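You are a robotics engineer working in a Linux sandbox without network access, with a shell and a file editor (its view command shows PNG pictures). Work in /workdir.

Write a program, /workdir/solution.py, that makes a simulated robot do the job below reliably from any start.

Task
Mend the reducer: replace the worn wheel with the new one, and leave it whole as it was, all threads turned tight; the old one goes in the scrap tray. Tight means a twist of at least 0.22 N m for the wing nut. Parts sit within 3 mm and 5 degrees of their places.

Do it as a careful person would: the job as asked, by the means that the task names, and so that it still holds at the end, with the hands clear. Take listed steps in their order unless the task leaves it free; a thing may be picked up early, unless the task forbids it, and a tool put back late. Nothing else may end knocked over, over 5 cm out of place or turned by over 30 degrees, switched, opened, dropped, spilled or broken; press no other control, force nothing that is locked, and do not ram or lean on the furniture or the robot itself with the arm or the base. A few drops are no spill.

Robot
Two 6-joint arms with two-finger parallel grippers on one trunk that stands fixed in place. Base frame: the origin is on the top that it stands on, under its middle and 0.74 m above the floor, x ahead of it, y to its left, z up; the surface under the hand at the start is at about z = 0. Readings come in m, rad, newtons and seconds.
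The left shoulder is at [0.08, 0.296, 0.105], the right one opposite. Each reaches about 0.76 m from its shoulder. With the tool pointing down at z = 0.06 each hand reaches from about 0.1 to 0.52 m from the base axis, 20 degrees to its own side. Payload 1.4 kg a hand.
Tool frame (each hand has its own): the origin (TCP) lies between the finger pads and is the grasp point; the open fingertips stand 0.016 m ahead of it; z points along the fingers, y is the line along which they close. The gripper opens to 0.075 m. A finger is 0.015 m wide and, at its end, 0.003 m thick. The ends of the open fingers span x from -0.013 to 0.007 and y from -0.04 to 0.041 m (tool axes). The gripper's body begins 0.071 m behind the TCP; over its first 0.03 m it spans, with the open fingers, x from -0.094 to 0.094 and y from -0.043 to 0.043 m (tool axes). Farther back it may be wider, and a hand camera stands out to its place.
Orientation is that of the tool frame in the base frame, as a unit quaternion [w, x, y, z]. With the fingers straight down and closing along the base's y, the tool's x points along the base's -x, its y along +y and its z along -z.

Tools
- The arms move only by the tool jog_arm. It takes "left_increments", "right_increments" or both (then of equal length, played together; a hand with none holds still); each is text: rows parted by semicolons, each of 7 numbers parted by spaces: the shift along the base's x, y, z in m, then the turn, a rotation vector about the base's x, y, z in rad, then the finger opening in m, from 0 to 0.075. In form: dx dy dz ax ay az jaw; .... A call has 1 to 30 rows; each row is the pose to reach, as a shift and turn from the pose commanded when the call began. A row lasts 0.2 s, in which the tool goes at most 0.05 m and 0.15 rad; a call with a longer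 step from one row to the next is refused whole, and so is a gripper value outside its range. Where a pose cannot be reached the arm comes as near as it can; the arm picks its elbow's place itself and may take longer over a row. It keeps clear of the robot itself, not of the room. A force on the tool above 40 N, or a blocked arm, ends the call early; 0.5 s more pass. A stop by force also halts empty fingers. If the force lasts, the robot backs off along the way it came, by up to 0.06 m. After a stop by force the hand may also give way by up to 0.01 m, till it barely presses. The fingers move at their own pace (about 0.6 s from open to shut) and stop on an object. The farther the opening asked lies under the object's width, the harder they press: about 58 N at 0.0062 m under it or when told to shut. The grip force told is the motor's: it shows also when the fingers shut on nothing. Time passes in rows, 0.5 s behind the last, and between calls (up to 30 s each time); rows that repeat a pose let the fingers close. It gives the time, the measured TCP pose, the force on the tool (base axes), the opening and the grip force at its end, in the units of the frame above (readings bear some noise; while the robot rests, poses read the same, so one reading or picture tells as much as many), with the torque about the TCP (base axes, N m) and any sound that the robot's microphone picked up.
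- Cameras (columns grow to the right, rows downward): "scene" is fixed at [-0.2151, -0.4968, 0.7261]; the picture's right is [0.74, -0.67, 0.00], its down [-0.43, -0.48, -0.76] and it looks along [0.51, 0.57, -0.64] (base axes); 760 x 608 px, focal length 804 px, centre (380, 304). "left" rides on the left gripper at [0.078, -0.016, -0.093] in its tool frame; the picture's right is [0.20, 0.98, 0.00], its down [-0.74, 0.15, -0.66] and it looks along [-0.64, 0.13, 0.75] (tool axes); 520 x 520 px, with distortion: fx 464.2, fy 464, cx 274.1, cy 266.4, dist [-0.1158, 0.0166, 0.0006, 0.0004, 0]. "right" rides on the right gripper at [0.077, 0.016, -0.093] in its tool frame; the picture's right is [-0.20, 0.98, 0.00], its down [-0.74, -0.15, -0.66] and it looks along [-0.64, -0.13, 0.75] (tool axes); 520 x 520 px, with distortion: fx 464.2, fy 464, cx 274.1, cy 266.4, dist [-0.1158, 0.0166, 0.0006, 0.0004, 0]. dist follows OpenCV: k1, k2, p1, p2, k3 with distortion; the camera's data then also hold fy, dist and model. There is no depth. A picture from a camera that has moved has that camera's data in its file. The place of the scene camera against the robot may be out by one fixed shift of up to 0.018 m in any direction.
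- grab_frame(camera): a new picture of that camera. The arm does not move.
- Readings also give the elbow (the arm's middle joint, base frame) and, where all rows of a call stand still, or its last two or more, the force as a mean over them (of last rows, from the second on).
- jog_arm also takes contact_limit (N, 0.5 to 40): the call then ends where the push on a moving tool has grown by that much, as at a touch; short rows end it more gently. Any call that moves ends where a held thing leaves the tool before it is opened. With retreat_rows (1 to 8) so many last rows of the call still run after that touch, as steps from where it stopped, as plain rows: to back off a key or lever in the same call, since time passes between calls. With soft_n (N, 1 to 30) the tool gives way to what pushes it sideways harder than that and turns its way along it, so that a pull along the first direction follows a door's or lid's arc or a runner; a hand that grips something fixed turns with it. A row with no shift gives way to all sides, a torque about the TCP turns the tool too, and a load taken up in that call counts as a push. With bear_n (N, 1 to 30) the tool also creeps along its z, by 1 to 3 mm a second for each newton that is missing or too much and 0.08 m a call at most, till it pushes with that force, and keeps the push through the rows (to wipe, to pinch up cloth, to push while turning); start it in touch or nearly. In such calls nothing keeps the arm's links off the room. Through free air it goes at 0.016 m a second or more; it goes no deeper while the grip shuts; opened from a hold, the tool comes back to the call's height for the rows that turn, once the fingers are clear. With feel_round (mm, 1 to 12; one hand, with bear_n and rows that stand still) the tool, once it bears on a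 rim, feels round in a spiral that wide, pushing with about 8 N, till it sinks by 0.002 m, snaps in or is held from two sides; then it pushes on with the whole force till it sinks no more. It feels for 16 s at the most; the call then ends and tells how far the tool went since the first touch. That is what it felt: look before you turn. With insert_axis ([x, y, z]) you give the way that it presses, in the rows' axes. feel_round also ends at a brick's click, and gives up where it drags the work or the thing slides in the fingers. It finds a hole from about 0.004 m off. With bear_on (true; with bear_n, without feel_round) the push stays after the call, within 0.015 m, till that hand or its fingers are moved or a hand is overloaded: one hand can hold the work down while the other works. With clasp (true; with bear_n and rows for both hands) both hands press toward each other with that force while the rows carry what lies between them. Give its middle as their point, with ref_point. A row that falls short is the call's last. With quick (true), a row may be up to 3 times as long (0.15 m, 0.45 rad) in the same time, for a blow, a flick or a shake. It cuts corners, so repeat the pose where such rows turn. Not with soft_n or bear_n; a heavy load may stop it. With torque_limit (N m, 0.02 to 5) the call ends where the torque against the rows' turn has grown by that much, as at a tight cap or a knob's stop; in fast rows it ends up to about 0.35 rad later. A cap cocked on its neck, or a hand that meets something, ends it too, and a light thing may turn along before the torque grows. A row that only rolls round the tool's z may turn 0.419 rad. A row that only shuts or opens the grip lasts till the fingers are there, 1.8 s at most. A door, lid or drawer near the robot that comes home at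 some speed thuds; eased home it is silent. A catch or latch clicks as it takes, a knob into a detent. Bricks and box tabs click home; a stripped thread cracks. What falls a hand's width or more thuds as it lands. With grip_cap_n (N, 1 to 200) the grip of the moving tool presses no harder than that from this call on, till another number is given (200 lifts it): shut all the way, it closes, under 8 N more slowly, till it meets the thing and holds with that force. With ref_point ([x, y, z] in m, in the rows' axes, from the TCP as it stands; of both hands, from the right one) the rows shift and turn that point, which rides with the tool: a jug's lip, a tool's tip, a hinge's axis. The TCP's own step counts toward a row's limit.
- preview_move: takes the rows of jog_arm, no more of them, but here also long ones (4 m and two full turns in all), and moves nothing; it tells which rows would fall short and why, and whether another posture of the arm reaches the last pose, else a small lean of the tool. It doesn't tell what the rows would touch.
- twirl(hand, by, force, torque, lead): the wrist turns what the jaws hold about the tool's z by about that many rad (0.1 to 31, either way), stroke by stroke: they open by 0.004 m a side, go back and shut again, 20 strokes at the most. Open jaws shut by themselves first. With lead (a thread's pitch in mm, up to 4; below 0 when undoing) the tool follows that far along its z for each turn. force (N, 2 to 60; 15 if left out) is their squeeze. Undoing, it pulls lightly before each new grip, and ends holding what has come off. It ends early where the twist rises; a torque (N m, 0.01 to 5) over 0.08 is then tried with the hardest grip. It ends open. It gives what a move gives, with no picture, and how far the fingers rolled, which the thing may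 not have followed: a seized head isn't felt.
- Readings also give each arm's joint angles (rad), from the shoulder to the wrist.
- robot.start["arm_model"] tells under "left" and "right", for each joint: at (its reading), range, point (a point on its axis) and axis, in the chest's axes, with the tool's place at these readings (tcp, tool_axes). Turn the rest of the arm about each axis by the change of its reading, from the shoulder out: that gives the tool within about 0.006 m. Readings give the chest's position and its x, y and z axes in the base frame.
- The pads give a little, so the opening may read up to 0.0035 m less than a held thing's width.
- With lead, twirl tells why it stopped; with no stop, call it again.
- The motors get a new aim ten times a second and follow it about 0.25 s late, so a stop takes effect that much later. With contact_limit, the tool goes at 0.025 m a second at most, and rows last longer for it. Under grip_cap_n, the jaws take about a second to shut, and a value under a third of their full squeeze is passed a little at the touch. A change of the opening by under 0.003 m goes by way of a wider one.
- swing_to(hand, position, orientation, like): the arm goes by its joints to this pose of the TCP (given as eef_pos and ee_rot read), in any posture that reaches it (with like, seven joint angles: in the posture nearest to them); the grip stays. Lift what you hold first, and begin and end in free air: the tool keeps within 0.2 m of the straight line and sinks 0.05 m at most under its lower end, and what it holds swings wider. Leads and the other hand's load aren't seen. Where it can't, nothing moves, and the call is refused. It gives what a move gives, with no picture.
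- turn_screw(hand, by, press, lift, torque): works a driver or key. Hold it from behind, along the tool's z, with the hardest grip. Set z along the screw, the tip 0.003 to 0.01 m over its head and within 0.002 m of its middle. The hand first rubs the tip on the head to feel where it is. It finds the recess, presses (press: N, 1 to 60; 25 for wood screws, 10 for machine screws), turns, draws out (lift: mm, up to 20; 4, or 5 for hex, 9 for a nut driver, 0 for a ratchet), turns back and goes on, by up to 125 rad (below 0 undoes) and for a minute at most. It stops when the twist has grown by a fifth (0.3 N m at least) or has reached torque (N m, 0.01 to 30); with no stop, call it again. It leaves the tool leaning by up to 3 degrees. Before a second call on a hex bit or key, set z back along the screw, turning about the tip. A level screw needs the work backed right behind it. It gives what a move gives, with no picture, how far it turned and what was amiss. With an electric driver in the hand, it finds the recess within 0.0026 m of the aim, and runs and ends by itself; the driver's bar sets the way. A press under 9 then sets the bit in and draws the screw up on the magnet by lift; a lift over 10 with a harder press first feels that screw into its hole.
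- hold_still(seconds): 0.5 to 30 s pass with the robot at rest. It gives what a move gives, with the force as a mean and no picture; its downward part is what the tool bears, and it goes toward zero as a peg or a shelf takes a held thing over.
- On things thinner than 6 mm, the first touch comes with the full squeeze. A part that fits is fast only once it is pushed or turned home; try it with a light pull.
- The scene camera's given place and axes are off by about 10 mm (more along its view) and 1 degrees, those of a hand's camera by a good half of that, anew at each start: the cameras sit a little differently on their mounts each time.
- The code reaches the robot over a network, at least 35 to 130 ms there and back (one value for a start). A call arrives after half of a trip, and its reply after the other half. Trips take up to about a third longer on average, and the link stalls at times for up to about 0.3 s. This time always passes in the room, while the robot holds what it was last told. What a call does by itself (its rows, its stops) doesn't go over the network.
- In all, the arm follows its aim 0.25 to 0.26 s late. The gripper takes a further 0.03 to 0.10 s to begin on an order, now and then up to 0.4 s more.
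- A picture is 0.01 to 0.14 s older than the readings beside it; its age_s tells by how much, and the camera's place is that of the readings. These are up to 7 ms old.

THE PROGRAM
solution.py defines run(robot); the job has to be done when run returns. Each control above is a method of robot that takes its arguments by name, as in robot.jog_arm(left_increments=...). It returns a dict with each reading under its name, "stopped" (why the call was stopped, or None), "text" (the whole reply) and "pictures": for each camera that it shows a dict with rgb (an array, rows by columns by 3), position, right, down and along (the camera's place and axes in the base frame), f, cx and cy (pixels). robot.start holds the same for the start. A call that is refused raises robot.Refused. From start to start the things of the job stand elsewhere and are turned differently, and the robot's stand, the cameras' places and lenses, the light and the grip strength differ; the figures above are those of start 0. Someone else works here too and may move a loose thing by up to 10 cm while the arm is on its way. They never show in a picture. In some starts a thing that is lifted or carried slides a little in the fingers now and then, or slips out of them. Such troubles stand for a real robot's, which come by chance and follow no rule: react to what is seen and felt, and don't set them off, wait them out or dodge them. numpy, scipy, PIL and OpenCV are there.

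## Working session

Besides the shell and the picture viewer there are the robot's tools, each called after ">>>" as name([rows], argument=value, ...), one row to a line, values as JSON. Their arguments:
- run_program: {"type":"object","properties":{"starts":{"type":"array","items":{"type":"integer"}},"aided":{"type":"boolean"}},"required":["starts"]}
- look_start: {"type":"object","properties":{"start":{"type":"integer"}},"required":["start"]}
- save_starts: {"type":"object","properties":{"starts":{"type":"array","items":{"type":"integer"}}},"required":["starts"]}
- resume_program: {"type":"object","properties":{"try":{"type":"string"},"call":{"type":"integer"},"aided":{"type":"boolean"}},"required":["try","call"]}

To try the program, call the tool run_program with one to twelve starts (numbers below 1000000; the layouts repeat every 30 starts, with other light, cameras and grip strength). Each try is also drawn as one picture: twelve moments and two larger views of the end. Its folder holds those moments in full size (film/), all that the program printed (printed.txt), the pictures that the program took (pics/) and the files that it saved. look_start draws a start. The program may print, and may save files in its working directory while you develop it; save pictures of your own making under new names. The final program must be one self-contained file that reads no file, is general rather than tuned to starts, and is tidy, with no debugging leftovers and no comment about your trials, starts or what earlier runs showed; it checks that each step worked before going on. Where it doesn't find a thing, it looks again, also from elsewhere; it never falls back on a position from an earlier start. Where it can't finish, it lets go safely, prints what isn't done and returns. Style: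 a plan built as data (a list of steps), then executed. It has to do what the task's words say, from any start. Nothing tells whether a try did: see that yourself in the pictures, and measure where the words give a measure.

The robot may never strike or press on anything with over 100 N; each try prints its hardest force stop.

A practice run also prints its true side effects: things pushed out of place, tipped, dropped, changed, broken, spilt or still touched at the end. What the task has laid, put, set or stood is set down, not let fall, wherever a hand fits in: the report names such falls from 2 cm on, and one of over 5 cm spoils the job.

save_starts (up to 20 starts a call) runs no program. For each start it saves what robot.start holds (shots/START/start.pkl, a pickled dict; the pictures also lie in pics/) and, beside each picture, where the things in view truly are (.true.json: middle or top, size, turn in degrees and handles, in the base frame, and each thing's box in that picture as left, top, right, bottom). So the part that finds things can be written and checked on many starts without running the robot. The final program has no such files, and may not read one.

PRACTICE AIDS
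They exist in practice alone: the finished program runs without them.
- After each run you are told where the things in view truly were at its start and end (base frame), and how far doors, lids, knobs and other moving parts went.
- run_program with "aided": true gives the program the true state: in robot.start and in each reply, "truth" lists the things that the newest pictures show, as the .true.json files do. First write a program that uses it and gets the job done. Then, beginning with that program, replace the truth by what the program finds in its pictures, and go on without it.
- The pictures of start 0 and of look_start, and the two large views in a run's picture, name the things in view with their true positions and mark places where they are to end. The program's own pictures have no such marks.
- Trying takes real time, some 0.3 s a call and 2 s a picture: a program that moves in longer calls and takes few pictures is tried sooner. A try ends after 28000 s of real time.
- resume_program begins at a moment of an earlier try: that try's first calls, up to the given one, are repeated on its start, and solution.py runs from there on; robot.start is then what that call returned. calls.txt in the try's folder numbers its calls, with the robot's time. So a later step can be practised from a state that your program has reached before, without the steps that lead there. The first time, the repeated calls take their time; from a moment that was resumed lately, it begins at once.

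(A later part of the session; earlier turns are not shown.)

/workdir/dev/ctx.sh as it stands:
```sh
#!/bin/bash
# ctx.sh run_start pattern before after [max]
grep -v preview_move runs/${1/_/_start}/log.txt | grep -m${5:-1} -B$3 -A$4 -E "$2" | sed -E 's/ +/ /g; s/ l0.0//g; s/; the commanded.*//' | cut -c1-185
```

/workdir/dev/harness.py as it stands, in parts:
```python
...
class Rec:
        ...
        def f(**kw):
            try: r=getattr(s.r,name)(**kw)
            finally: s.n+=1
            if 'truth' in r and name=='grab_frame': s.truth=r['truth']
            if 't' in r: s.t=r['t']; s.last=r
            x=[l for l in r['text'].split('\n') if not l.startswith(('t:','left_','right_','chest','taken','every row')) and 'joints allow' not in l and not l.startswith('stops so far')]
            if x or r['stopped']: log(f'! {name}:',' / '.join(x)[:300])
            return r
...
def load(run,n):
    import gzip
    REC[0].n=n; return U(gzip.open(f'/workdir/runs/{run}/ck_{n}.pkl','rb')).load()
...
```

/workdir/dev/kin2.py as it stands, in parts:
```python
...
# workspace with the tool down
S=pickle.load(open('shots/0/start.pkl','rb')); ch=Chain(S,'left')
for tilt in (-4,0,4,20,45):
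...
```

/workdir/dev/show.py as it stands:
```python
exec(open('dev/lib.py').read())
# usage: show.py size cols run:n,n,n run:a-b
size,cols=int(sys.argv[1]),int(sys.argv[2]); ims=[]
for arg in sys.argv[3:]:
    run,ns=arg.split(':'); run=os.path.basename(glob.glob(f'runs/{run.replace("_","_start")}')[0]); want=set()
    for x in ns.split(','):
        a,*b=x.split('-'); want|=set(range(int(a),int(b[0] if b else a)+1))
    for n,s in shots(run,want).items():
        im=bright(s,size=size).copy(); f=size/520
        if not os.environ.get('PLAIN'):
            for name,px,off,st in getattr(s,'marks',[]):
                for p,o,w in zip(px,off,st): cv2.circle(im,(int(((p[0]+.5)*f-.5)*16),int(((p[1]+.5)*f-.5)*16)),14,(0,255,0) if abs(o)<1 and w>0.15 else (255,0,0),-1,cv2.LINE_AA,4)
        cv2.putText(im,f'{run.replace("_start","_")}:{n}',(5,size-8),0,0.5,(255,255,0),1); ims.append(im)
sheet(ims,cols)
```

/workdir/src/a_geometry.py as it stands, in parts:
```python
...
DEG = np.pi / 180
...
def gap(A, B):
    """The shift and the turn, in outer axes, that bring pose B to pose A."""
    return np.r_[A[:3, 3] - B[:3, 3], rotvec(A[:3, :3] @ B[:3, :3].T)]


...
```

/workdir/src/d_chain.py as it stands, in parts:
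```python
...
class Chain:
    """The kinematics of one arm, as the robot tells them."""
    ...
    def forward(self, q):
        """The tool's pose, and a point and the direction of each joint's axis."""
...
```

```bash
cd /workdir && cat > dev/mv.py <<'E'
exec(open('dev/lib.py').read())
run=sys.argv[1].replace('_','_start'); a,b=map(int,sys.argv[2:4])
st=pickle.load(open('shots/0/start.pkl','rb'))
np.set_printoptions(precision=1)
for m in pickle.load(open(f'runs/{run}/moves.pkl','rb')):
    if a<=m['n']<=b:
        c=Chain(st,m['side']); g=m['path'][-1]; T=c.forward(m['q'])[0]
        if np.isscalar(g): print(m['n'],'jaw',g,T[:3,3],m['F']); continue
        e=gap(T,c.forward(g)[0]); f=gap(c.forward(m['aim'])[0],c.forward(g)[0])
        print(m['n'],T[:3,3],'err',e[:3],e[3:]/DEG,'aim',f[:3],'F',m['F'],'droop',m['droop']*1000)
E
python3 dev/mv.py 029_96 512 530; PLAIN=1 python3 dev/show.py 400 3 029_96:508,521
```

```text
512 [101.6 104.6  41.2] err [-0.4  1.5 -1.7] [0.7 0.1 0.2] aim [-0.9 -1.4 -2.7] F [-1.2, 1.5, -0.8] droop [ 4.7 -3.9  5.1 -1.5 -4.  11.2]
514 [102.3 103.   33.8] err [ 0.2 -0.2  3.7] [-0.1 -0.1 -0.3] aim [-2.6  2.4 -4.1] F [-1.9, -0.2, 7.6] droop [ 4.7 -3.8  7.1 -4.7 -4.  11.3]
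515 [102.3 102.9  33.8] err [ 0.2 -0.2  3.7] [-0.1 -0.1 -0.1] aim [-3.   2.8 -6.9] F [-2.5, -0.7, 8.4] droop [ 4.7 -3.8  7.1 -4.7 -4.  11.2]
516 [102.2 102.8  33.6] err [ 0.1 -0.3  3.5] [-0.1 -0.1  0. ] aim [-3.4  3.5 -8.9] F [-3.4, 0.5, 10.2] droop [ 4.7 -3.8  7.1 -4.7 -4.  11.2]
517 [102.2 102.8  33.5] err [ 0.2 -0.3  3.3] [-0.1 -0.1  0. ] aim [ -3.6   4.3 -10.3] F [-1.9, -0.5, 11.5] droop [ 4.7 -3.8  7.1 -4.7 -4.  11.2]
518 [102.3 102.8  33.4] err [ 0.3 -0.3  3.2] [-0.2 -0.1  0. ] aim [ -3.8   5.  -11.3] F [-2.2, -2.1, 12.3] droop [ 4.7 -3.6  7.2 -4.9 -4.1 11.2]
519 [102.1 102.8  33.3] err [ 0.1 -0.3  3.1] [-0.2 -0.1  0. ] aim [ -4.3   5.4 -12.2] F [-4.1, -0.7, 12.7] droop [ 4.7 -3.6  7.2 -4.9 -4.1 11.2]
520 [102.1 102.5  33.1] err [ 0.2 -0.6  2.9] [-0.2 -0.1  0.1] aim [ -4.4   5.8 -12.8] F [-3.6, -1.0, 15.2] droop [ 4.7 -3.5  7.2 -5.  -4.1 11.2]
522 [102.2 102.1  32.4] err [ 0.8 -0.7 14.7] [-0.3 -0.4  0. ] aim [-5.1  4.9 -7.6] F [-5.2, 0.1, 21.4] droop [ 4.4 -3.4  8.  -8.2 -5.2 10.9]
523 [102.1 102.2  31.2] err [ 0.9 -0.6 13.4] [-0.5 -0.7  0.1] aim [-5.5  5.6 -9.7] F [-3.4, 1.6, 20.8] droop [  4.1  -1.6  11.7 -14.6  -6.2  10.7]
524 [102.2 102.3  31. ] err [ 1.1 -0.4 13.2] [-0.3 -0.8  0.2] aim [ -5.6   5.9 -11.3] F [-5.0, 0.4, 23.3] droop [  4.1  -1.4  11.8 -14.7  -6.3  10.5]
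525 [102.6 102.4  30.1] err [ 1.5 -0.3 12.3] [-0.5 -1.  -0. ] aim [ -5.7   6.4 -11.8] F [-5.8, 0.7, 23.6] droop [  4.1  -0.9  13.6 -19.   -6.6  10.2]
526 [102.7 102.5  29.8] err [ 1.6 -0.2 12. ] [-0.5 -0.8 -0. ] aim [ -5.5   6.3 -12.5] F [-6.8, 1.4, 22.5] droop [  4.   -0.7  13.6 -19.   -6.8  10.1]
527 [102.6 102.5  29.7] err [ 1.5 -0.3 11.9] [-0.4 -0.9 -0. ] aim [ -5.6   6.4 -12.8] F [-4.8, 1.8, 23.3] droop [  3.9  -0.4  13.8 -19.2  -6.9  10. ]
528 [102.7 102.5  29.7] err [ 1.6 -0.3 11.9] [-0.4 -0.9 -0. ] aim [ -5.4   6.6 -12.9] F [-5.6, 0.6, 23.4] droop [  3.9  -0.4  13.8 -19.2  -6.9  10. ]
529 [102.6 102.7  29.7] err [ 1.5 -0.1 11.9] [-0.3 -0.7 -0. ] aim [ -5.3   6.7 -13. ] F [-9.6, 2.0, 23.9] droop [  3.8  -0.2  13.8 -19.5  -7.6   9.9]
530 [102.7 102.7  29.7] err [ 1.6 -0.1 11.9] [-0.3 -0.7 -0. ] aim [ -5.4   6.7 -13. ] F [-9.1, 1.7, 23.5] droop [  3.8  -0.2  13.8 -19.5  -7.6   9.9]
```

View /workdir/runs/029_start96/film.png

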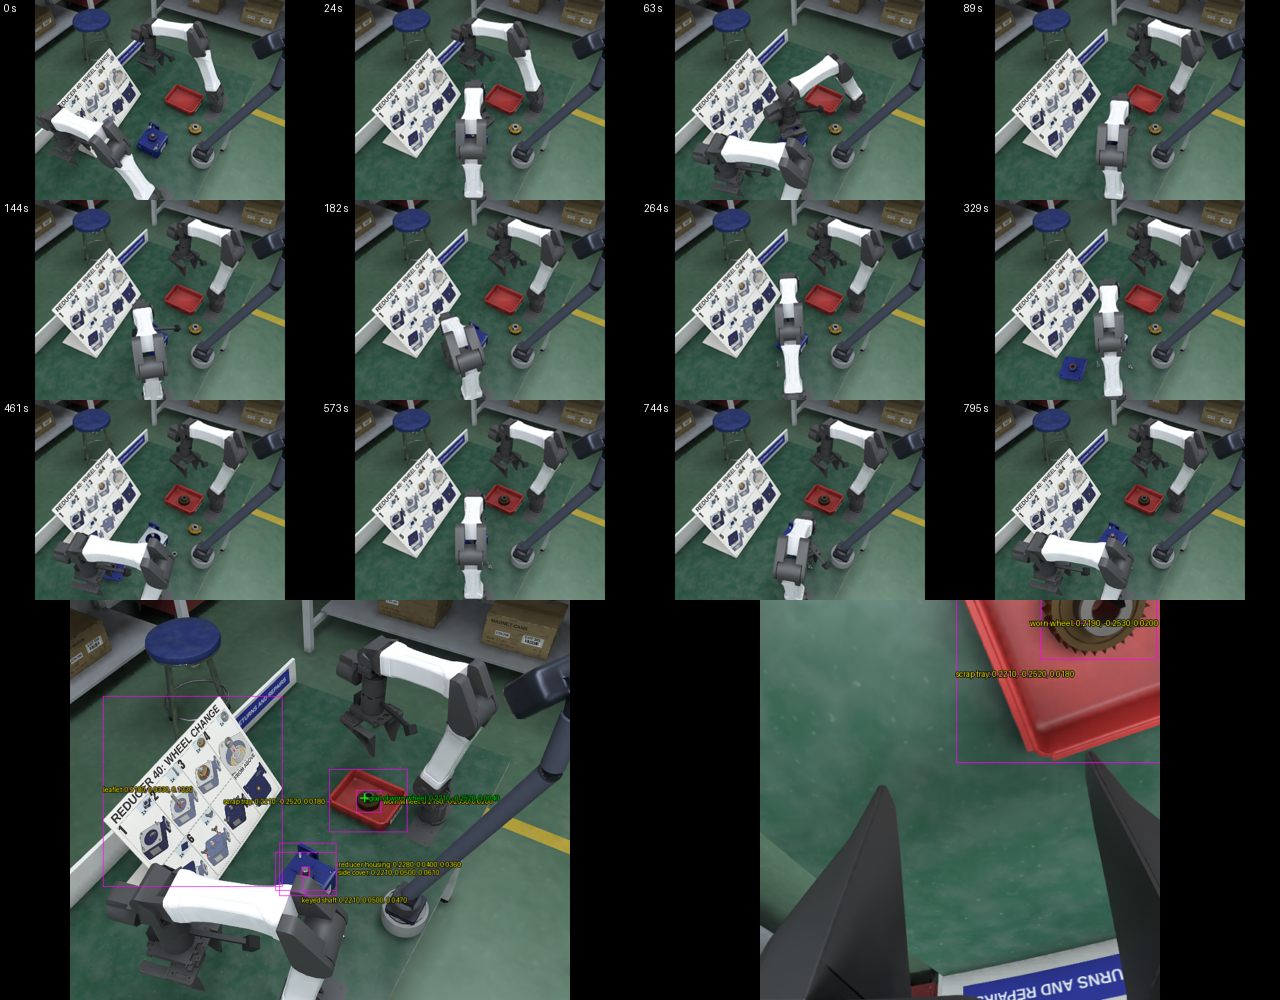

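```bash
cd /workdir && for s in 101 131 111; do dev/ctx.sh 029_$s 'TROUBLE.*missed' 6 0; done; grep -h 'grasp.*spacer' runs/029*/log.txt | awk '{$1=$1};1' | cut -c1-120 | grep ' [456][0-9]\.[0-9 ]*\] y' ; dev/ctx.sh 029_111 'take second wing nut.*\.\.\.' 0 34 2 | tail -34 | grep -v sight | cut -c1-170
```

```text
[242 400s] travel left hand [208.1 302. 102.1] y-0.7 l0.7 w 75.0 calls 1
[243 400s] vacant True
[243 400s] take spacer 5.59 ...
[244 403s] travel left hand [204.9 154.5 95.1] y-39.2 l0.2 w 38.0 calls 1
[245 403s] sight True sc 0.89 n163 reducer [206.4 154.7 0. ] y0.4 TRUE [214 156 4] y-180.0 l0
[247 404s] sight True sc 0.88 n159 reducer [206.5 155. 0. ] y0.5 TRUE [214 156 4] y-180.0 l0
[249 406s] !!!! TROUBLE the fingers missed the spacer
[241 380s] travel left hand [208.7 312.2 102. ] y4.5 l0.5 w 75.0 calls 1
[242 380s] vacant True
[242 380s] take spacer 5.59 ...
[243 383s] travel left hand [207.3 153.8 95.9] y-38.7 l0.2 w 38.1 calls 1
[244 383s] sight True sc 0.88 n165 reducer [205.7 154.1 0. ] y1.0 TRUE [214 155 4] y-179.0 l0
[246 384s] sight True sc 0.90 n160 reducer [205.5 153.9 0. ] y1.0 TRUE [214 155 4] y-179.0 l0
[248 386s] !!!! TROUBLE the fingers missed the spacer
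[197 317s] travel left hand [183.7 39.1 99.6] y-64.2 l0.3 w 75.0 calls 1
[198 317s] vacant True
[198 317s] take spacer 5.41 ...
[199 320s] travel left hand [201.8 146.6 94.8] y-51.0 l0.3 w 38.0 calls 1
[200 320s] sight True sc 0.95 n165 reducer [201.2 147.4 0. ] y-0.6 TRUE [220 150 4] y-180.0 l0
[203 322s] sight True sc 0.96 n159 reducer [200.8 147.2 0. ] y-0.6 TRUE [220 150 4] y-180.0 l0
[207 326s] !!!! TROUBLE the fingers missed the spacer
[264 422s] grasp left hand [205.7 154.7 65.9] y-39.4 l0.0 w 20.8 calls 6 spacer [206.2 154.9 49.6] y0.4 l0.0
[212 338s] grasp left hand [205.8 140.3 65.5] y-40.9 l0.3 w 20.5 calls 9 spacer [205.7 139.4 50. ] y-0.9 l0.0
[205 334s] grasp left hand [201.2 149. 66.4] y-50.1 l0.2 w 20.7 calls 8 spacer [201.1 148.9 49.9] y-0.1 l0.0
[217 343s] grasp left hand [211. 147.1 65.8] y-40.3 l0.1 w 20.5 calls 6 spacer [211. 147.3 50. ] y-0.5 l0.0
[210 355s] grasp left hand [216.8 100.3 66.1] y-49.9 l0.2 w 20.9 calls 6 spacer [216.9 99.5 50.3] y-0.0 l0.0
[226 343s] grasp left hand [200.6 148.1 66.5] y-50.8 l0.3 w 20.6 calls 10 spacer [200.9 147.4 50.2] y-0.6 l0.0
[204 328s] grasp left hand [219.6 144.1 65.7] y-40.6 l0.0 w 20.7 calls 6 spacer [219.4 143.3 50.2] y-0.7 l0.0
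[210 326s] grasp left hand [228.3 102.1 66.9] y-49.5 l0.1 w 20.7 calls 9 spacer [228.1 102.5 50.1] y0.3 l0.0
[263 401s] grasp left hand [205. 154.2 66.3] y-38.8 l0.3 w 20.5 calls 6 spacer [205.5 154.2 49.4] y0.9 l0.0
[228 380s] grasp left hand [185.5 139.9 66. ] y-48.6 l0.2 w 20.7 calls 6 spacer [185.8 140. 49.6] y1.2 l0.0
[209 333s] grasp left hand [215. 44.7 65.8] y-50.2 l0.3 w 20.8 calls 6 spacer [215.4 44.8 50. ] y-0.3 l0.0
[225 346s] grasp left hand [211.2 147.4 66.1] y-40.1 l0.3 w 20.6 calls 8 spacer [211. 147.2 50.3] y-0.2 l0.0
[462 633s] travel left hand [127.4 18.4 44.6] y-80.0 l0.2 w 51.8 calls 1
[463 633s] follow True sc 0.78 n119 second wing nut [126.6 20.1 0.8] y99.9 TRUE [147 23 0] y-79.0 l0
[467 635s] follow True sc 0.74 n118 second wing nut [127.8 20. 1.3] y100.2 TRUE [147 23 0] y-79.0 l0
[470 639s] grasp left hand [127.3 20. 16.5] y-79.7 l0.2 w 12.6 calls 9 second wing nut [127.8 20. 1.3] y100.2
[472 640s] check_hold sc 0.70/0.70/0.66/0.68/0.71 n82 local [ 0.1 0.2 15.3] rot [ 0.4 -0.2] second wing nut [127.2 19.9 10.5] y99.8 TRUE [148 22 10] y-79.0 l0
[472 640s] take second wing nut [127.2 19.9 10.5] y99.8
[472 640s] slide_on second wing nut [239.9 106.1 58. ] y129.2 ...
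[473 643s] travel left hand [239.8 105.5 102.5] y-50.9 l0.3 w 12.6 calls 1
[474 643s] check_hold sc 0.69/0.68/0.70/0.77/0.65 n81 local [ 3.3 -0.4 12.4] rot [-3.5 0.2] second wing nut [237.5 107.7 90.1] y129.5 l3.5 TRUE [259 109 87] y-50.0 l0
[478 646s] check_hold sc 0.71/0.63/0.54/0.71/0.72 n82 local [ 3.2 -0.3 12.5] rot [-3.5 0.1] second wing nut [239.5 107.5 73.9] y129.2 l0.3 TRUE [261 110 69] y-51.0 l3
[489 655s] feed True to 66.0 calls 2 second wing nut [238.3 108.6 67.2] y130.2 l0.6
[496 672s] feed False to 60.0 calls 7 second wing nut [238.1 107.9 66.7] y125.2 l0.3
[500 678s] feed True to 74.0 calls 4 second wing nut [238.7 108.1 69.6] y127.3 l0.9
[501 679s] feed True to 74.0 calls 1 second wing nut [238.8 107.6 72.9] y125.5 l0.5
[502 679s] check_hold sc 0.70/0.66/0.71/0.75/0.66 n85 local [ 3.2 -0.4 12.6] rot [-3.7 0.2] second wing nut [238.7 107.6 72.8] y125.6 l0.7 TRUE [261 110 69] y-54.0 l0
[505 681s] check_hold sc 0.70/0.71/0.67/0.76/0.58 n83 local [ 0. 0. 15.8] rot [-1.8 0.5] second wing nut [243.7 103.5 71.5] y129.2 l2.1 TRUE [262 107 71] y-50.0 l1
[509 685s] feed True to 66.0 calls 1 second wing nut [240.5 106.1 67.5] y129.7 l0.2
[510 686s] feed True to 60.0 calls 1 second wing nut [240. 105.6 64.3] y129.5 l0.4
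[512 689s] let_go second wing nut [240. 105.6 64.3] y129.5
[513 689s] on_peg True sc 0.75/0.75/0.74 n120 second wing nut [240.5 106.5 64.5] y129.6 TRUE [260 110 64] y-50.0 l0
[513 689s] slide_on second wing nut [240.5 106.5 64.5] y129.6
[513 689s] ===== 16 tighten the second wing nut
[514 692s] travel left hand [241.6 103.7 99.5] y-47.1 l0.1 w 74.8 calls 1
[515 692s] on_peg True sc 0.77/0.77/0.77 n120 second wing nut [240.5 106.7 64.4] y129.8 TRUE [260 110 64] y-50.0 l0
[516 692s] stroke_for 3.839724354387525 second wing nut [240.5 106.7 64.4] y129.8
[517 694s] travel left hand [239.4 107.3 103.7] y-50.0 l0.5 w 43.6 calls 1
```

```bash
cd /workdir && ls && wc -l src/*.py && cat src/a_geometry.py src/b_vision.py src/c_shapes.py
```

```text
dev
layouts.txt
mk.sh
pics
runs
shots
solution.py
src
start0
  124 src/a_geometry.py
  287 src/b_vision.py
  106 src/c_shapes.py
   43 src/d_chain.py
  228 src/e_arm.py
  132 src/f_things.py
  290 src/g_bench.py
  410 src/h_job.py
   50 src/i_run.py
 1670 total
"""Change the worn wheel of a worm reducer.

Lengths are in millimetres and angles in radians; metres appear only in the
calls to the robot.  A pose is a 4 x 4 matrix.
"""
import itertools
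import re
from collections import namedtuple

import cv2
import numpy as np
from scipy.spatial import ConvexHull
from scipy.spatial.transform import Rotation


# ---------------------------------------------------------------- geometry

DEG = np.pi / 180
UP = np.array([0.0, 0.0, 1.0])
DOWN = np.diag([-1.0, 1.0, -1.0])


class Trouble(Exception):
    """A step did not work."""


def rot(vector):
    return cv2.Rodrigues(np.asarray(vector, float))[0]


def rotvec(R):
    return Rotation.from_matrix(R).as_rotvec()


def rz(angle):
    return rot([0, 0, angle])


def pose(p=(0, 0, 0), R=np.eye(3)):
    T = np.eye(4)
    T[:3, :3], T[:3, 3] = R, p
    return T


def upright(x, y, z=0.0, yaw=0.0):
    return pose([x, y, z], rz(yaw))


def inv(T):
    return pose(-T[:3, :3].T @ T[:3, 3], T[:3, :3].T)


def apply(T, points):
    return np.asarray(points, float) @ T[:3, :3].T + T[:3, 3]


def gap(A, B):
    """The shift and the turn, in outer axes, that bring pose B to pose A."""
    return np.r_[A[:3, 3] - B[:3, 3], rotvec(A[:3, :3] @ B[:3, :3].T)]


def nudged(T, step):
    """Pose T after a shift and a turn about its own origin, in outer axes."""
    return pose(T[:3, 3] + step[:3], rot(step[3:]) @ T[:3, :3])


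def raised(T, height):
    return pose(T[:3, 3] + height * UP, T[:3, :3])


def yaw_of(T):
    return np.arctan2(-T[0, 1], T[1, 1])


def level(T):
    """Pose T without its lean."""
    return upright(*T[:3, 3], yaw_of(T))


def turned(T, angle):
    return nudged(T, [0, 0, 0, 0, 0, angle])


def heading(angle):
    return np.array([np.cos(angle), np.sin(angle)])


def angle_of(vector):
    return np.arctan2(vector[1], vector[0])


def lean_of(T):
    return np.arccos(np.clip(T[2, 2], -1, 1))


def wrap(angle, period=2 * np.pi):
    return (angle + period / 2) % period - period / 2


def norm(vectors):
    return np.linalg.norm(vectors, axis=-1)


def unit(vectors):
    return vectors / np.maximum(norm(vectors), 1e-9)[..., None]


def ring(radius, z, at=(0, 0), count=24):
    """Points of a level circle, counterclockwise."""
    a = np.arange(count) * 2 * np.pi / count
    return np.c_[at[0] + radius * np.cos(a), at[1] + radius * np.sin(a), np.full(count, z)]


def rounded_square(half, radius, z):
    """Points of a level square with round corners, counterclockwise."""
    a = np.linspace(0, np.pi / 2, 6)
    corner = np.c_[half - radius + radius * np.cos(a), half - radius + radius * np.sin(a), np.full(6, z)]
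    return np.vstack([corner @ rz(k * np.pi / 2).T for k in range(4)])


def box(xs, ys, zs):
    return np.array(list(itertools.product(xs, ys, zs)), float)


# ---------------------------------------------------------------- pictures

# Hue, its tolerance and the least saturation.
COLOURS = {"green": (140, 45, 0.09), "blue": (228, 24, 0.35), "red": (2, 14, 0.38), "gold": (40, 16, 0.38)}


class Shot:
    """One picture with its lens.  `camera` is the best guess of where it was taken."""

    def __init__(self, picture):
        self.rgb = cv2.GaussianBlur(np.asarray(picture["rgb"], np.float32), (0, 0), 0.7)
        self.K = np.array([[picture["f"], 0, picture["cx"]],
                           [0, picture.get("fy", picture["f"]), picture["cy"]], [0, 0, 1]], float)
        self.dist = np.array(picture.get("dist", np.zeros(5)), float)
        axes = np.c_[picture["right"], picture["down"], picture["along"]]
        self.camera = pose(1000 * np.array(picture["position"]), Rotation.from_matrix(axes).as_matrix())
        self.clear = np.ones(self.rgb.shape[:2], np.uint8)

    def project(self, points):
        """Pixels of points that are given in the camera's axes."""
        depth = np.maximum(points[..., 2], 1.0)
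        x, y = np.clip(points[..., 0] / depth, -2, 2), np.clip(points[..., 1] / depth, -2, 2)
        k1, k2, p1, p2, k3 = self.dist
        r = x * x + y * y
        scale = 1 + r * (k1 + r * (k2 + r * k3))
        u = x * scale + 2 * p1 * x * y + p2 * (r + 2 * x * x)
        v = y * scale + 2 * p2 * x * y + p1 * (r + 2 * y * y)
        return np.stack([self.K[0, 0] * u + self.K[0, 2], self.K[1, 1] * v + self.K[1, 2]], -1)

    def pixels(self, points):
        return self.project(apply(inv(self.camera), points))

    def on_level(self, pixels, z):
        """Where the rays through these pixels meet the level plane at height z."""
        flat = cv2.undistortPoints(np.asarray(pixels, float).reshape(-1, 1, 2), self.K, self.dist)
        rays = np.c_[flat[:, 0], np.ones(len(flat))] @ self.camera[:3, :3].T
        eye = self.camera[:3, 3]
        return eye + rays * ((z - eye[2]) / np.minimum(rays[:, 2], -1e-3))[:, None]

    def shows(self, pixels):
        """Which pixels lie in the picture and are not covered by the hand."""
        rows, columns = self.clear.shape
        u, v = np.round(pixels[..., 0]).astype(int), np.round(pixels[..., 1]).astype(int)
        inside = (u > 3) & (u < columns - 4) & (v > 3) & (v < rows - 4)
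        return inside & (self.clear[np.clip(v, 0, rows - 1), np.clip(u, 0, columns - 1)] > 0)

    def mask(self, colour):
        """The pixels of a colour.  Steel has none, and is told by its sharp contrasts."""
        if colour == "steel":
            contrast = cv2.morphologyEx(np.log(cv2.medianBlur(self.rgb.max(2), 5) + 25), cv2.MORPH_GRADIENT, disc(2))
            return cv2.morphologyEx((contrast > 0.3) * cv2.erode(self.clear, disc(2)), cv2.MORPH_CLOSE, disc(6))
        hue, saturation, value = cv2.split(cv2.cvtColor(cv2.GaussianBlur(self.rgb, (0, 0), 1), cv2.COLOR_RGB2HSV))
        middle, tolerance, least = COLOURS[colour]
        return self.clear * ((np.abs(wrap(hue - middle, 360)) < tolerance) & (saturation > least) & (value > 12))

    def cover(self, points, margin):
        """Mark what a convex body (camera's axes) hides, and so many pixels round it."""
        hull = cv2.convexHull(np.round(self.project(points)).astype(np.int32))
        cv2.fillConvexPoly(self.clear, hull, 0)
        cv2.polylines(self.clear, [hull], True, 0, 2 * margin + 1)


def disc(radius):
    return cv2.getStructuringElement(cv2.MORPH_ELLIPSE, (2 * radius + 1, 2 * radius + 1))


def sample(image, pixels):
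    grid = np.asarray(pixels, np.float32)
    return cv2.remap(image, grid.reshape(-1, grid.shape[-2], 2), None, cv2.INTER_LINEAR,
                     borderMode=cv2.BORDER_REPLICATE).reshape(grid.shape[:-1] + image.shape[2:])


class Shape:
    """The edges of a part that show in a picture, and the convex bodies that hide them."""

    def __init__(self):
        self.edges = np.zeros((0, 9))       # point, direction, side it is seen from
        self.bodies = []
        self.walls = []

    def line(self, points, step=2.0, closed=False, seen_from=None):
        """Add a chain of edges.  seen_from: a direction, or +1 or -1 for the
        outside or inside of a level loop that runs counterclockwise."""
        points = np.asarray(points, float)
        for a, b in zip(points, np.roll(points, -1, 0) if closed else points[1:]):
            count = max(1, round(norm(b - a) / step))
            along = unit(b - a)
            side = np.zeros(3) if seen_from is None else seen_from
            if np.isscalar(side):
                side = side * np.cross(along, UP)
            middles = a + np.outer((np.arange(count) + 0.5) / count, b - a)
            self.edges = np.vstack([self.edges, np.c_[middles, np.tile(np.r_[along, side], (count, 1))]])
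        return self

    def circle(self, radius, z, at=(0, 0), count=24, seen_from=None):
        return self.line(ring(radius / np.cos(np.pi / count), z, at, count), 99, True, seen_from)

    def body(self, *point_sets):
        points = np.vstack(point_sets)
        self.bodies.append(points)
        self.walls.append(np.unique(ConvexHull(points).equations.round(5), axis=0))
        return self

    def post(self, radius, low, high, at=(0, 0)):
        return self.body(ring(radius, low, at), ring(radius, high, at))

    def add(self, other, T):
        """Take in another shape that stands at T."""
        directions = (other.edges[:, 3:].reshape(-1, 3) @ T[:3, :3].T).reshape(-1, 6)
        self.edges = np.vstack([self.edges, np.c_[apply(T, other.edges[:, :3]), directions]])
        for points in other.bodies:
            self.body(apply(T, points))
        return self

    def hides(self, points, eye):
        """Which points have one of the bodies between themselves and the eye."""
        hidden = np.zeros(len(points), bool)
        for walls in self.walls:
            height = points @ walls[:, :3].T + walls[:, 3] + 0.25
            rate = (eye - points) @ walls[:, :3].T
            reach = -height / np.where(np.abs(rate) < 1e-9, 1e-9, rate)
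            enter = np.where(rate < 0, reach, 0).max(1, initial=0)
            hidden |= enter < np.where(rate >= 0, reach, 1).min(1, initial=1)
        return hidden

    def outline(self, eye):
        """Points and directions of the edges that can be seen from the eye."""
        rows = self.edges[np.sum((eye - self.edges[:, :3]) * self.edges[:, 6:], 1) >= 0]
        return rows[~self.hides(rows[:, :3], eye)]


def traced(shot, shape, T, others=()):
    """Visible edge points of a shape at pose T (camera's axes), their pixels and normals.
    others: (shape, pose in the camera's axes) of things that may hide it."""
    rows = shape.outline(inv(T)[:3, 3])
    seen = apply(T, rows[:, :3])
    pixels = shot.project(seen)
    keep = shot.shows(pixels) & (seen[:, 2] > 10)
    for other, place in others:
        keep &= ~other.hides(apply(inv(place), seen), inv(place)[:3, 3])
    rows, pixels = rows[keep], pixels[keep]
    along = unit(shot.project(apply(T, rows[:, :3] + 0.1 * rows[:, 3:6])) - pixels)
    return rows, pixels, np.c_[-along[:, 1], along[:, 0]]


def nearest_edges(shot, pixels, normals, reach):
    """Offset along each normal to the likeliest colour edge, and a weight for its strength."""
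    offsets = np.arange(-reach - 1.5, reach + 1.6, 0.5)
    colours = sample(shot.rgb, pixels[:, None] + offsets[:, None] * normals[:, None])
    slope = norm(colours[:, 4:] - colours[:, :-4]) / 2
    light = (colours[:, 3:-3].mean(2) + 40) / 120
    before, middle, after = slope[:, :-2], slope[:, 1:-1], slope[:, 2:]
    strength = np.where((middle >= before) & (middle > after), np.maximum(middle / light - 2.0, 0), 0)
    strength = strength / (strength + 8)
    places = offsets[3:-3] + 0.25 * (after - before) / np.maximum(2 * middle - before - after, 1e-3)
    best = np.argmax(strength * np.exp(-(offsets[3:-3] / reach) ** 2), 1)
    index = np.arange(len(pixels))
    return np.clip(places[index, best], -reach, reach), strength[index, best]


class Fit:
    """Parameters that lay the edges of shapes on the edges in pictures.

    sights(x) lists (shot, shape, pose in that camera's axes, hiding things).
    The parameters start at zero, with the standard deviations `spread`.
    """

    def __init__(self, sights, spread, reaches=(8, 5, 3, 2, 2), start=None):
        spread = np.asarray(spread, float)
        x = np.zeros(len(spread)) if start is None else np.asarray(start) / spread
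        self.score = self.count = 0
        self.information = np.zeros((len(x), len(x)))
        for reach in reaches:
            moved = [sights((x + 1e-3 * e) * spread) for e in np.eye(len(x))]
            found = []
            for k, (shot, shape, T, others) in enumerate(sights(x * spread)):
                rows, pixels, normals = traced(shot, shape, T, others)
                if len(rows):
                    rates = [np.sum((shot.project(apply(m[k][2], rows[:, :3])) - pixels) * normals, 1) / 1e-3
                             for m in moved]
                    found.append(np.c_[(*nearest_edges(shot, pixels, normals, reach), *rates)])
            if not found:
                self.score = self.count = 0
                break
            found = np.vstack(found)
            offset, strength, J = found[:, 0], found[:, 1], found[:, 2:]
            step = np.zeros(len(x))
            for width in (1.0, 0.7, 0.5, 0.4, 0.4):
                weight = strength / (1 + ((offset - J @ step) / (width * reach)) ** 2) ** 2
                H = J.T @ (J * weight[:, None]) * 2 / reach
                step = np.linalg.solve(H + np.eye(len(x)), J.T @ (weight * offset) * 2 / reach - x)
            x = x + step
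            self.count = len(offset)
            self.score = np.mean(np.minimum(2 * strength, 1) * np.exp(-((offset - J @ step) / 1.2) ** 2))
            self.information = H / np.outer(spread, spread)
        self.x = x * spread


def slide(shot, pixel_sets, reach):
    """Slide outlines (pixels, normals) over the picture, by up to `reach` pixels.
    Gives (score, index of the outline, shift) for each, the best first."""
    if not hasattr(shot, "responses"):
        small = cv2.resize(shot.rgb, None, fx=0.5, fy=0.5, interpolation=cv2.INTER_AREA)
        dx, dy = (cv2.Sobel(small, cv2.CV_32F, *order) / 8 for order in ((1, 0), (0, 1)))
        light = (small.mean(2) + 40) / 120
        whole = np.sum(dx * dx + dy * dy, 2)
        strength = whole / (whole + (9 * light) ** 2) * shot.clear[::2, ::2][:len(small), :small.shape[1]]
        shot.responses = []
        for a in np.arange(12) * np.pi / 12:
            share = np.sum((dx * np.cos(a) + dy * np.sin(a)) ** 2, 2) / (whole + 1e-6)
            spread = cv2.dilate((strength * share ** 6).astype(np.float32), np.ones((2, 2)))
            shot.responses.append(cv2.GaussianBlur(spread, (0, 0), 0.9))
    half, results = int(reach / 2), []
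    padded = [np.pad(r, half + 1) for r in shot.responses]
    most = max(len(pixels) for pixels, _ in pixel_sets)
    for index, (pixels, normals) in enumerate(pixel_sets):
        total = np.zeros((2 * half + 1, 2 * half + 1), np.float32)
        bins = np.round(np.arctan2(normals[:, 1], normals[:, 0]) * 12 / np.pi).astype(int) % 12
        for (u, v), b in zip(np.round(pixels / 2 + 0.25).astype(int) + 1, bins):
            total += padded[b][v:v + 2 * half + 1, u:u + 2 * half + 1]
        v, u = np.unravel_index(np.argmax(total), total.shape)
        results.append((total[v, u] / max(len(pixels), 0.7 * most, 1), index, 2.0 * np.array([u - half, v - half])))
    return sorted(results, key=lambda result: -result[0])


def swung(shot, T, centre, shift):
    """Pose T (camera's axes) turned about the camera so that `centre` moves by `shift` pixels."""
    before = apply(T, centre)
    flat = cv2.undistortPoints((shot.project(before) + shift).reshape(1, 1, 2), shot.K, shot.dist)
    return pose(R=rot(np.cross(unit(before), unit(np.r_[flat[0, 0], 1])))) @ T


def refined(shot, shape, T, others, spread, axes=np.eye(3), reaches=(6, 4, 3, 2, 2)):
    """The fit of a shape that stands near T; its pose is the fit's `at`.
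    spread: the likely shifts (mm) and turns (degrees) in the given axes."""
    view, frame = inv(shot.camera), pose(apply(T, shape.edges[:, :3].mean(0)), axes)

    def placed(x):
        return frame @ nudged(np.eye(4), x) @ inv(frame) @ T
    fit = Fit(lambda x: [(shot, shape, view @ placed(x), others)], np.multiply(spread, [1, 1, 1, DEG, DEG, DEG]), reaches)
    fit.at = placed(fit.x)
    fit.score *= min(1, fit.count / 30)
    return fit


def likely_poses(shot, shape, guesses, others, reach, count=3):
    """The best of some guessed poses, each shifted on its level by up to `reach` pixels."""
    outlines = [traced(shot, shape, inv(shot.camera) @ T, others)[1:] for T in guesses]
    for _, k, shift in slide(shot, outlines, reach)[:count]:
        middle = apply(guesses[k], shape.edges[:, :3].mean(0))
        yield pose(shot.on_level(shot.pixels(middle) + shift, middle[2])[0] - middle) @ guesses[k]


def spot(shot, thing, places):
    """The likeliest of these places on the table for a coloured thing, and a score from 0 to 1."""
    places = places[shot.shows(shot.pixels(places + thing.height / 2 * UP))]
    if not len(places):
        return None, 0
    hull = np.vstack([ring(thing.radius, z, count=8) for z in (0, thing.height)])
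    corners = shot.pixels(places[:, None] + hull)
    middle, half = (corners.max(1) + corners.min(1)) / 2, (corners.max(1) - corners.min(1)) / 2

    def inside(mask, scale):
        sums = cv2.integral(mask)
        (u0, v0), (u1, v1) = (np.clip(np.round(middle + side * scale * half), 0, mask.shape[::-1]).astype(int).T
                              for side in (-1, 1))
        return sums[v1, u1] - sums[v0, u1] - sums[v1, u0] + sums[v0, u0]

    def around(mask):
        return inside(mask, 1.4) - inside(mask, 1.0)
    colour, margin = shot.mask(thing.colour), around(shot.clear) + 1
    score = inside(colour, 0.9) / (3.24 * half.prod(1)) - 1.5 * around(colour) / margin
    score *= np.minimum(around(shot.mask("green")) / margin / 0.3, 1)
    return places[np.argmax(score)], score.max()


def keyway_turn(shot, T):
    """By how many teeth (as an angle) a wheel's keyway lies off the x axis of its pose T."""
    grey, turns = shot.rgb.mean(2) + 10, np.arange(30) * 12 * DEG

    def brightness(radius):
        patch = box((radius - 0.4, radius, radius + 0.4), np.linspace(-1.5, 1.5, 5), [32])
        return np.log(sample(grey, shot.pixels(apply(T, [patch @ rz(a).T for a in turns]))))
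    slot, face = brightness(9.1), brightness(11.8)
    return turns[np.argmax(np.abs(face - slot).mean(1) + 0.5 * (face - slot).mean(1))]


# ---------------------------------------------------------------- the hand and the parts

TIP = 14.5              # the fingertips, ahead of the TCP


def finger_shape(jaw):
    """Both fingers in the tool's axes."""
    shape = Shape()
    for side in (-1, 1):
        def placed(points):
            return (np.array(points, float) + [0, jaw / 2, 0]) * [1, side, 1]
        shape.line(placed([(5.72, 2.95, 13.4), (5.78, 7.59, -12.7), (5.97, 20.9, -45)]), 1.7)
        shape.line(placed([(5.72, 0.6, 14.4), (5.72, 2.2, 14.4)]), 0.4)
        shape.line(placed([(4.7, 0.08, 14.6), (-5.5, 0.08, 14.6)]), 1, seen_from=[0, -side, 0])
        shape.line(placed([(-5.5, 0.08, 14.6), (-18.6, 0.11, 0), (-54.85, 2.6, -40)]), 3, seen_from=[0, -side, 0])
        knee = box((-30, 5.8), (0, 7.6), [-12.7])
        shape.body(placed(box((-5.5, 5.7), (0, 3), [TIP])), placed(knee))
        shape.body(placed(knee), placed(box((-70, 6), (2, 27), [-58])))
    return shape


def hand_points(jaw):
    """Points on the underside of the fingers, the gripper and its camera, in the tool's axes."""
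    layers = [(TIP, -6, 6, 3), (0, -19, 6, 5.5), (-13, -31, 6, 8), (-28, -44, 6, 14), (-45, -60, 6, 21)]
    fingers = [box(np.linspace(front, back, 5), np.linspace(-1, 1, 5) * (jaw / 2 + thick), [z])
               for z, front, back, thick in layers]
    body = box(np.linspace(-90, 6, 7), np.linspace(-1, 1, 9) * max(43, jaw / 2 + 27), [-62])
    return np.vstack(fingers + [body, box(np.linspace(20, 125, 8), (-30, -15, 0, 15, 30), [-71])])


STUDS = [(-40, 40), (40, -40)]
DOWELS = [(-40, -40), (40, 40)]


def housing_shape():
    """The open reducer; its origin is on the table under the shaft."""
    shape = Shape().line(rounded_square(51.13, 10.2, 52), 3, True).circle(33.88, 52, count=64)
    shape.circle(6, 90.2, seen_from=1).circle(7.5, 88.6, seen_from=-1)
    shape.line([(-52.3, -22.2, 10.15), (-52.3, 22.2, 10.15), (-52.3, 22.2, 42.8), (-52.3, -22.2, 42.8)],
               3, True, [-1, 0, -0.2])
    for k in range(4):
        corner = [(x, y, z) for x, y in [(0, 49), (49, 0), (51, 45), (45, 51)] for z in (0, 51)]
        for wall in (corner, box((34.5, 51.5), (-43, 43), (0, 51))):
            shape.body(wall @ rz(k * np.pi / 2).T)
    for at in STUDS:
        shape.post(3, 52, 71, at)
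    return shape.post(7.5, 20, 88.7).body(box((17, 66), (-76, -50), (0, 48)))


def cover_shape(holes=True):
    shape = Shape().line(rounded_square(51.95, 11, 10), 3, True).circle(12.87, 26, count=32).circle(9.45, 26)
    shape.circle(19, 25.15, seen_from=1).circle(18.87, 10, seen_from=1)
    for at in (STUDS + DOWELS) * holes:
        shape.circle(3.3, 9.65, at, 16)
    return shape.post(19, 10, 25).body(rounded_square(51.9, 10.2, 3), rounded_square(51.9, 10.2, 9))


def closed_shape():
    """The reducer with its cover on."""
    shape = housing_shape().add(cover_shape(holes=False), upright(0, 0, 48))
    for at in DOWELS:
        shape.circle(2, 57.25, at, 12)
    return shape


def wheel_shape(root, crest):
    """A wheel with its keyway along x; root and crest are half the width of a tooth."""
    shape = Shape().circle(15, 30.93, count=48, seen_from=1).circle(14.15, 32, count=48, seen_from=-1)
    shape.line(ring(7.98, 31.87, count=36)[2:-1], 9, seen_from=1).line(ring(7.69, 31.17, count=36)[2:-1], 9, seen_from=-1)
    shape.line([(8.4, -2.28, 32), (10, -2.28, 32), (10, 2.28, 32), (8.4, 2.28, 32)], 0.45)
    for k in range(30):
        for side in (-1, 1):
            shape.line(np.array([(28, side * root, 16.6), (30.6, side * crest, 16.6)]) @ rz((12 * k - 0.4) * DEG).T, 1.3)
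    return shape.post(14.5, 16, 31).post(27, 0, 16)


def spacer_shape():
    shape = Shape().circle(11, 11.55, count=40, seen_from=1).circle(10.68, 12, count=40, seen_from=-1)
    shape.circle(7.88, 11.5, count=32, seen_from=1).circle(7.7, 11.22, count=32, seen_from=-1)
    return shape.circle(11, 0.5, seen_from=1).post(10.8, 0, 11)


def nut_shape():
    """A wing nut with its wings along x."""
    shape = Shape().circle(7, 11.1, count=32, seen_from=1).circle(6.12, 12.3, count=32, seen_from=-1)
    shape.circle(3.5, 11.86, count=20).circle(6.9, 0.2, seen_from=1)
    wing = [(6, 4), (12.5, 7), (17.8, 15), (16.3, 20.8), (12.2, 21.3), (5.3, 12)]
    for end in (-1, 1):
        top = np.array([(11.95, -1.78, 21.56), (16.86, -1.78, 21.09), (16.86, 1.78, 21.09), (11.95, 1.78, 21.56)])
        shape.line(top * [end, 1, 1], 1, True)
        for side in (-1.6, 1.6):
            shape.line([(5.25 * end, side, 13.5), (11.95 * end, side, 21.56)], 1.5)
        shape.body([(x * end, y, z) for x, z in wing for y in (-1.4, 1.4)])
    return shape.post(6.8, 0, 10.3)


def tray_shape():
    shape = Shape()
    for k, (half, length) in enumerate([(62, 68), (77, 53)] * 2):
        R = rz(k * np.pi / 2).T
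        shape.line(box([half], (-length, length), [35]) @ R, 4)
        shape.line(box([half + 6.8], (-length, length), [34.5]) @ R, 2, seen_from=0.1 * UP - R[0])
        shape.body(box((half + 0.5, half + 6), (-length - 9, length + 9), (0, 34)) @ R)
    return shape
```

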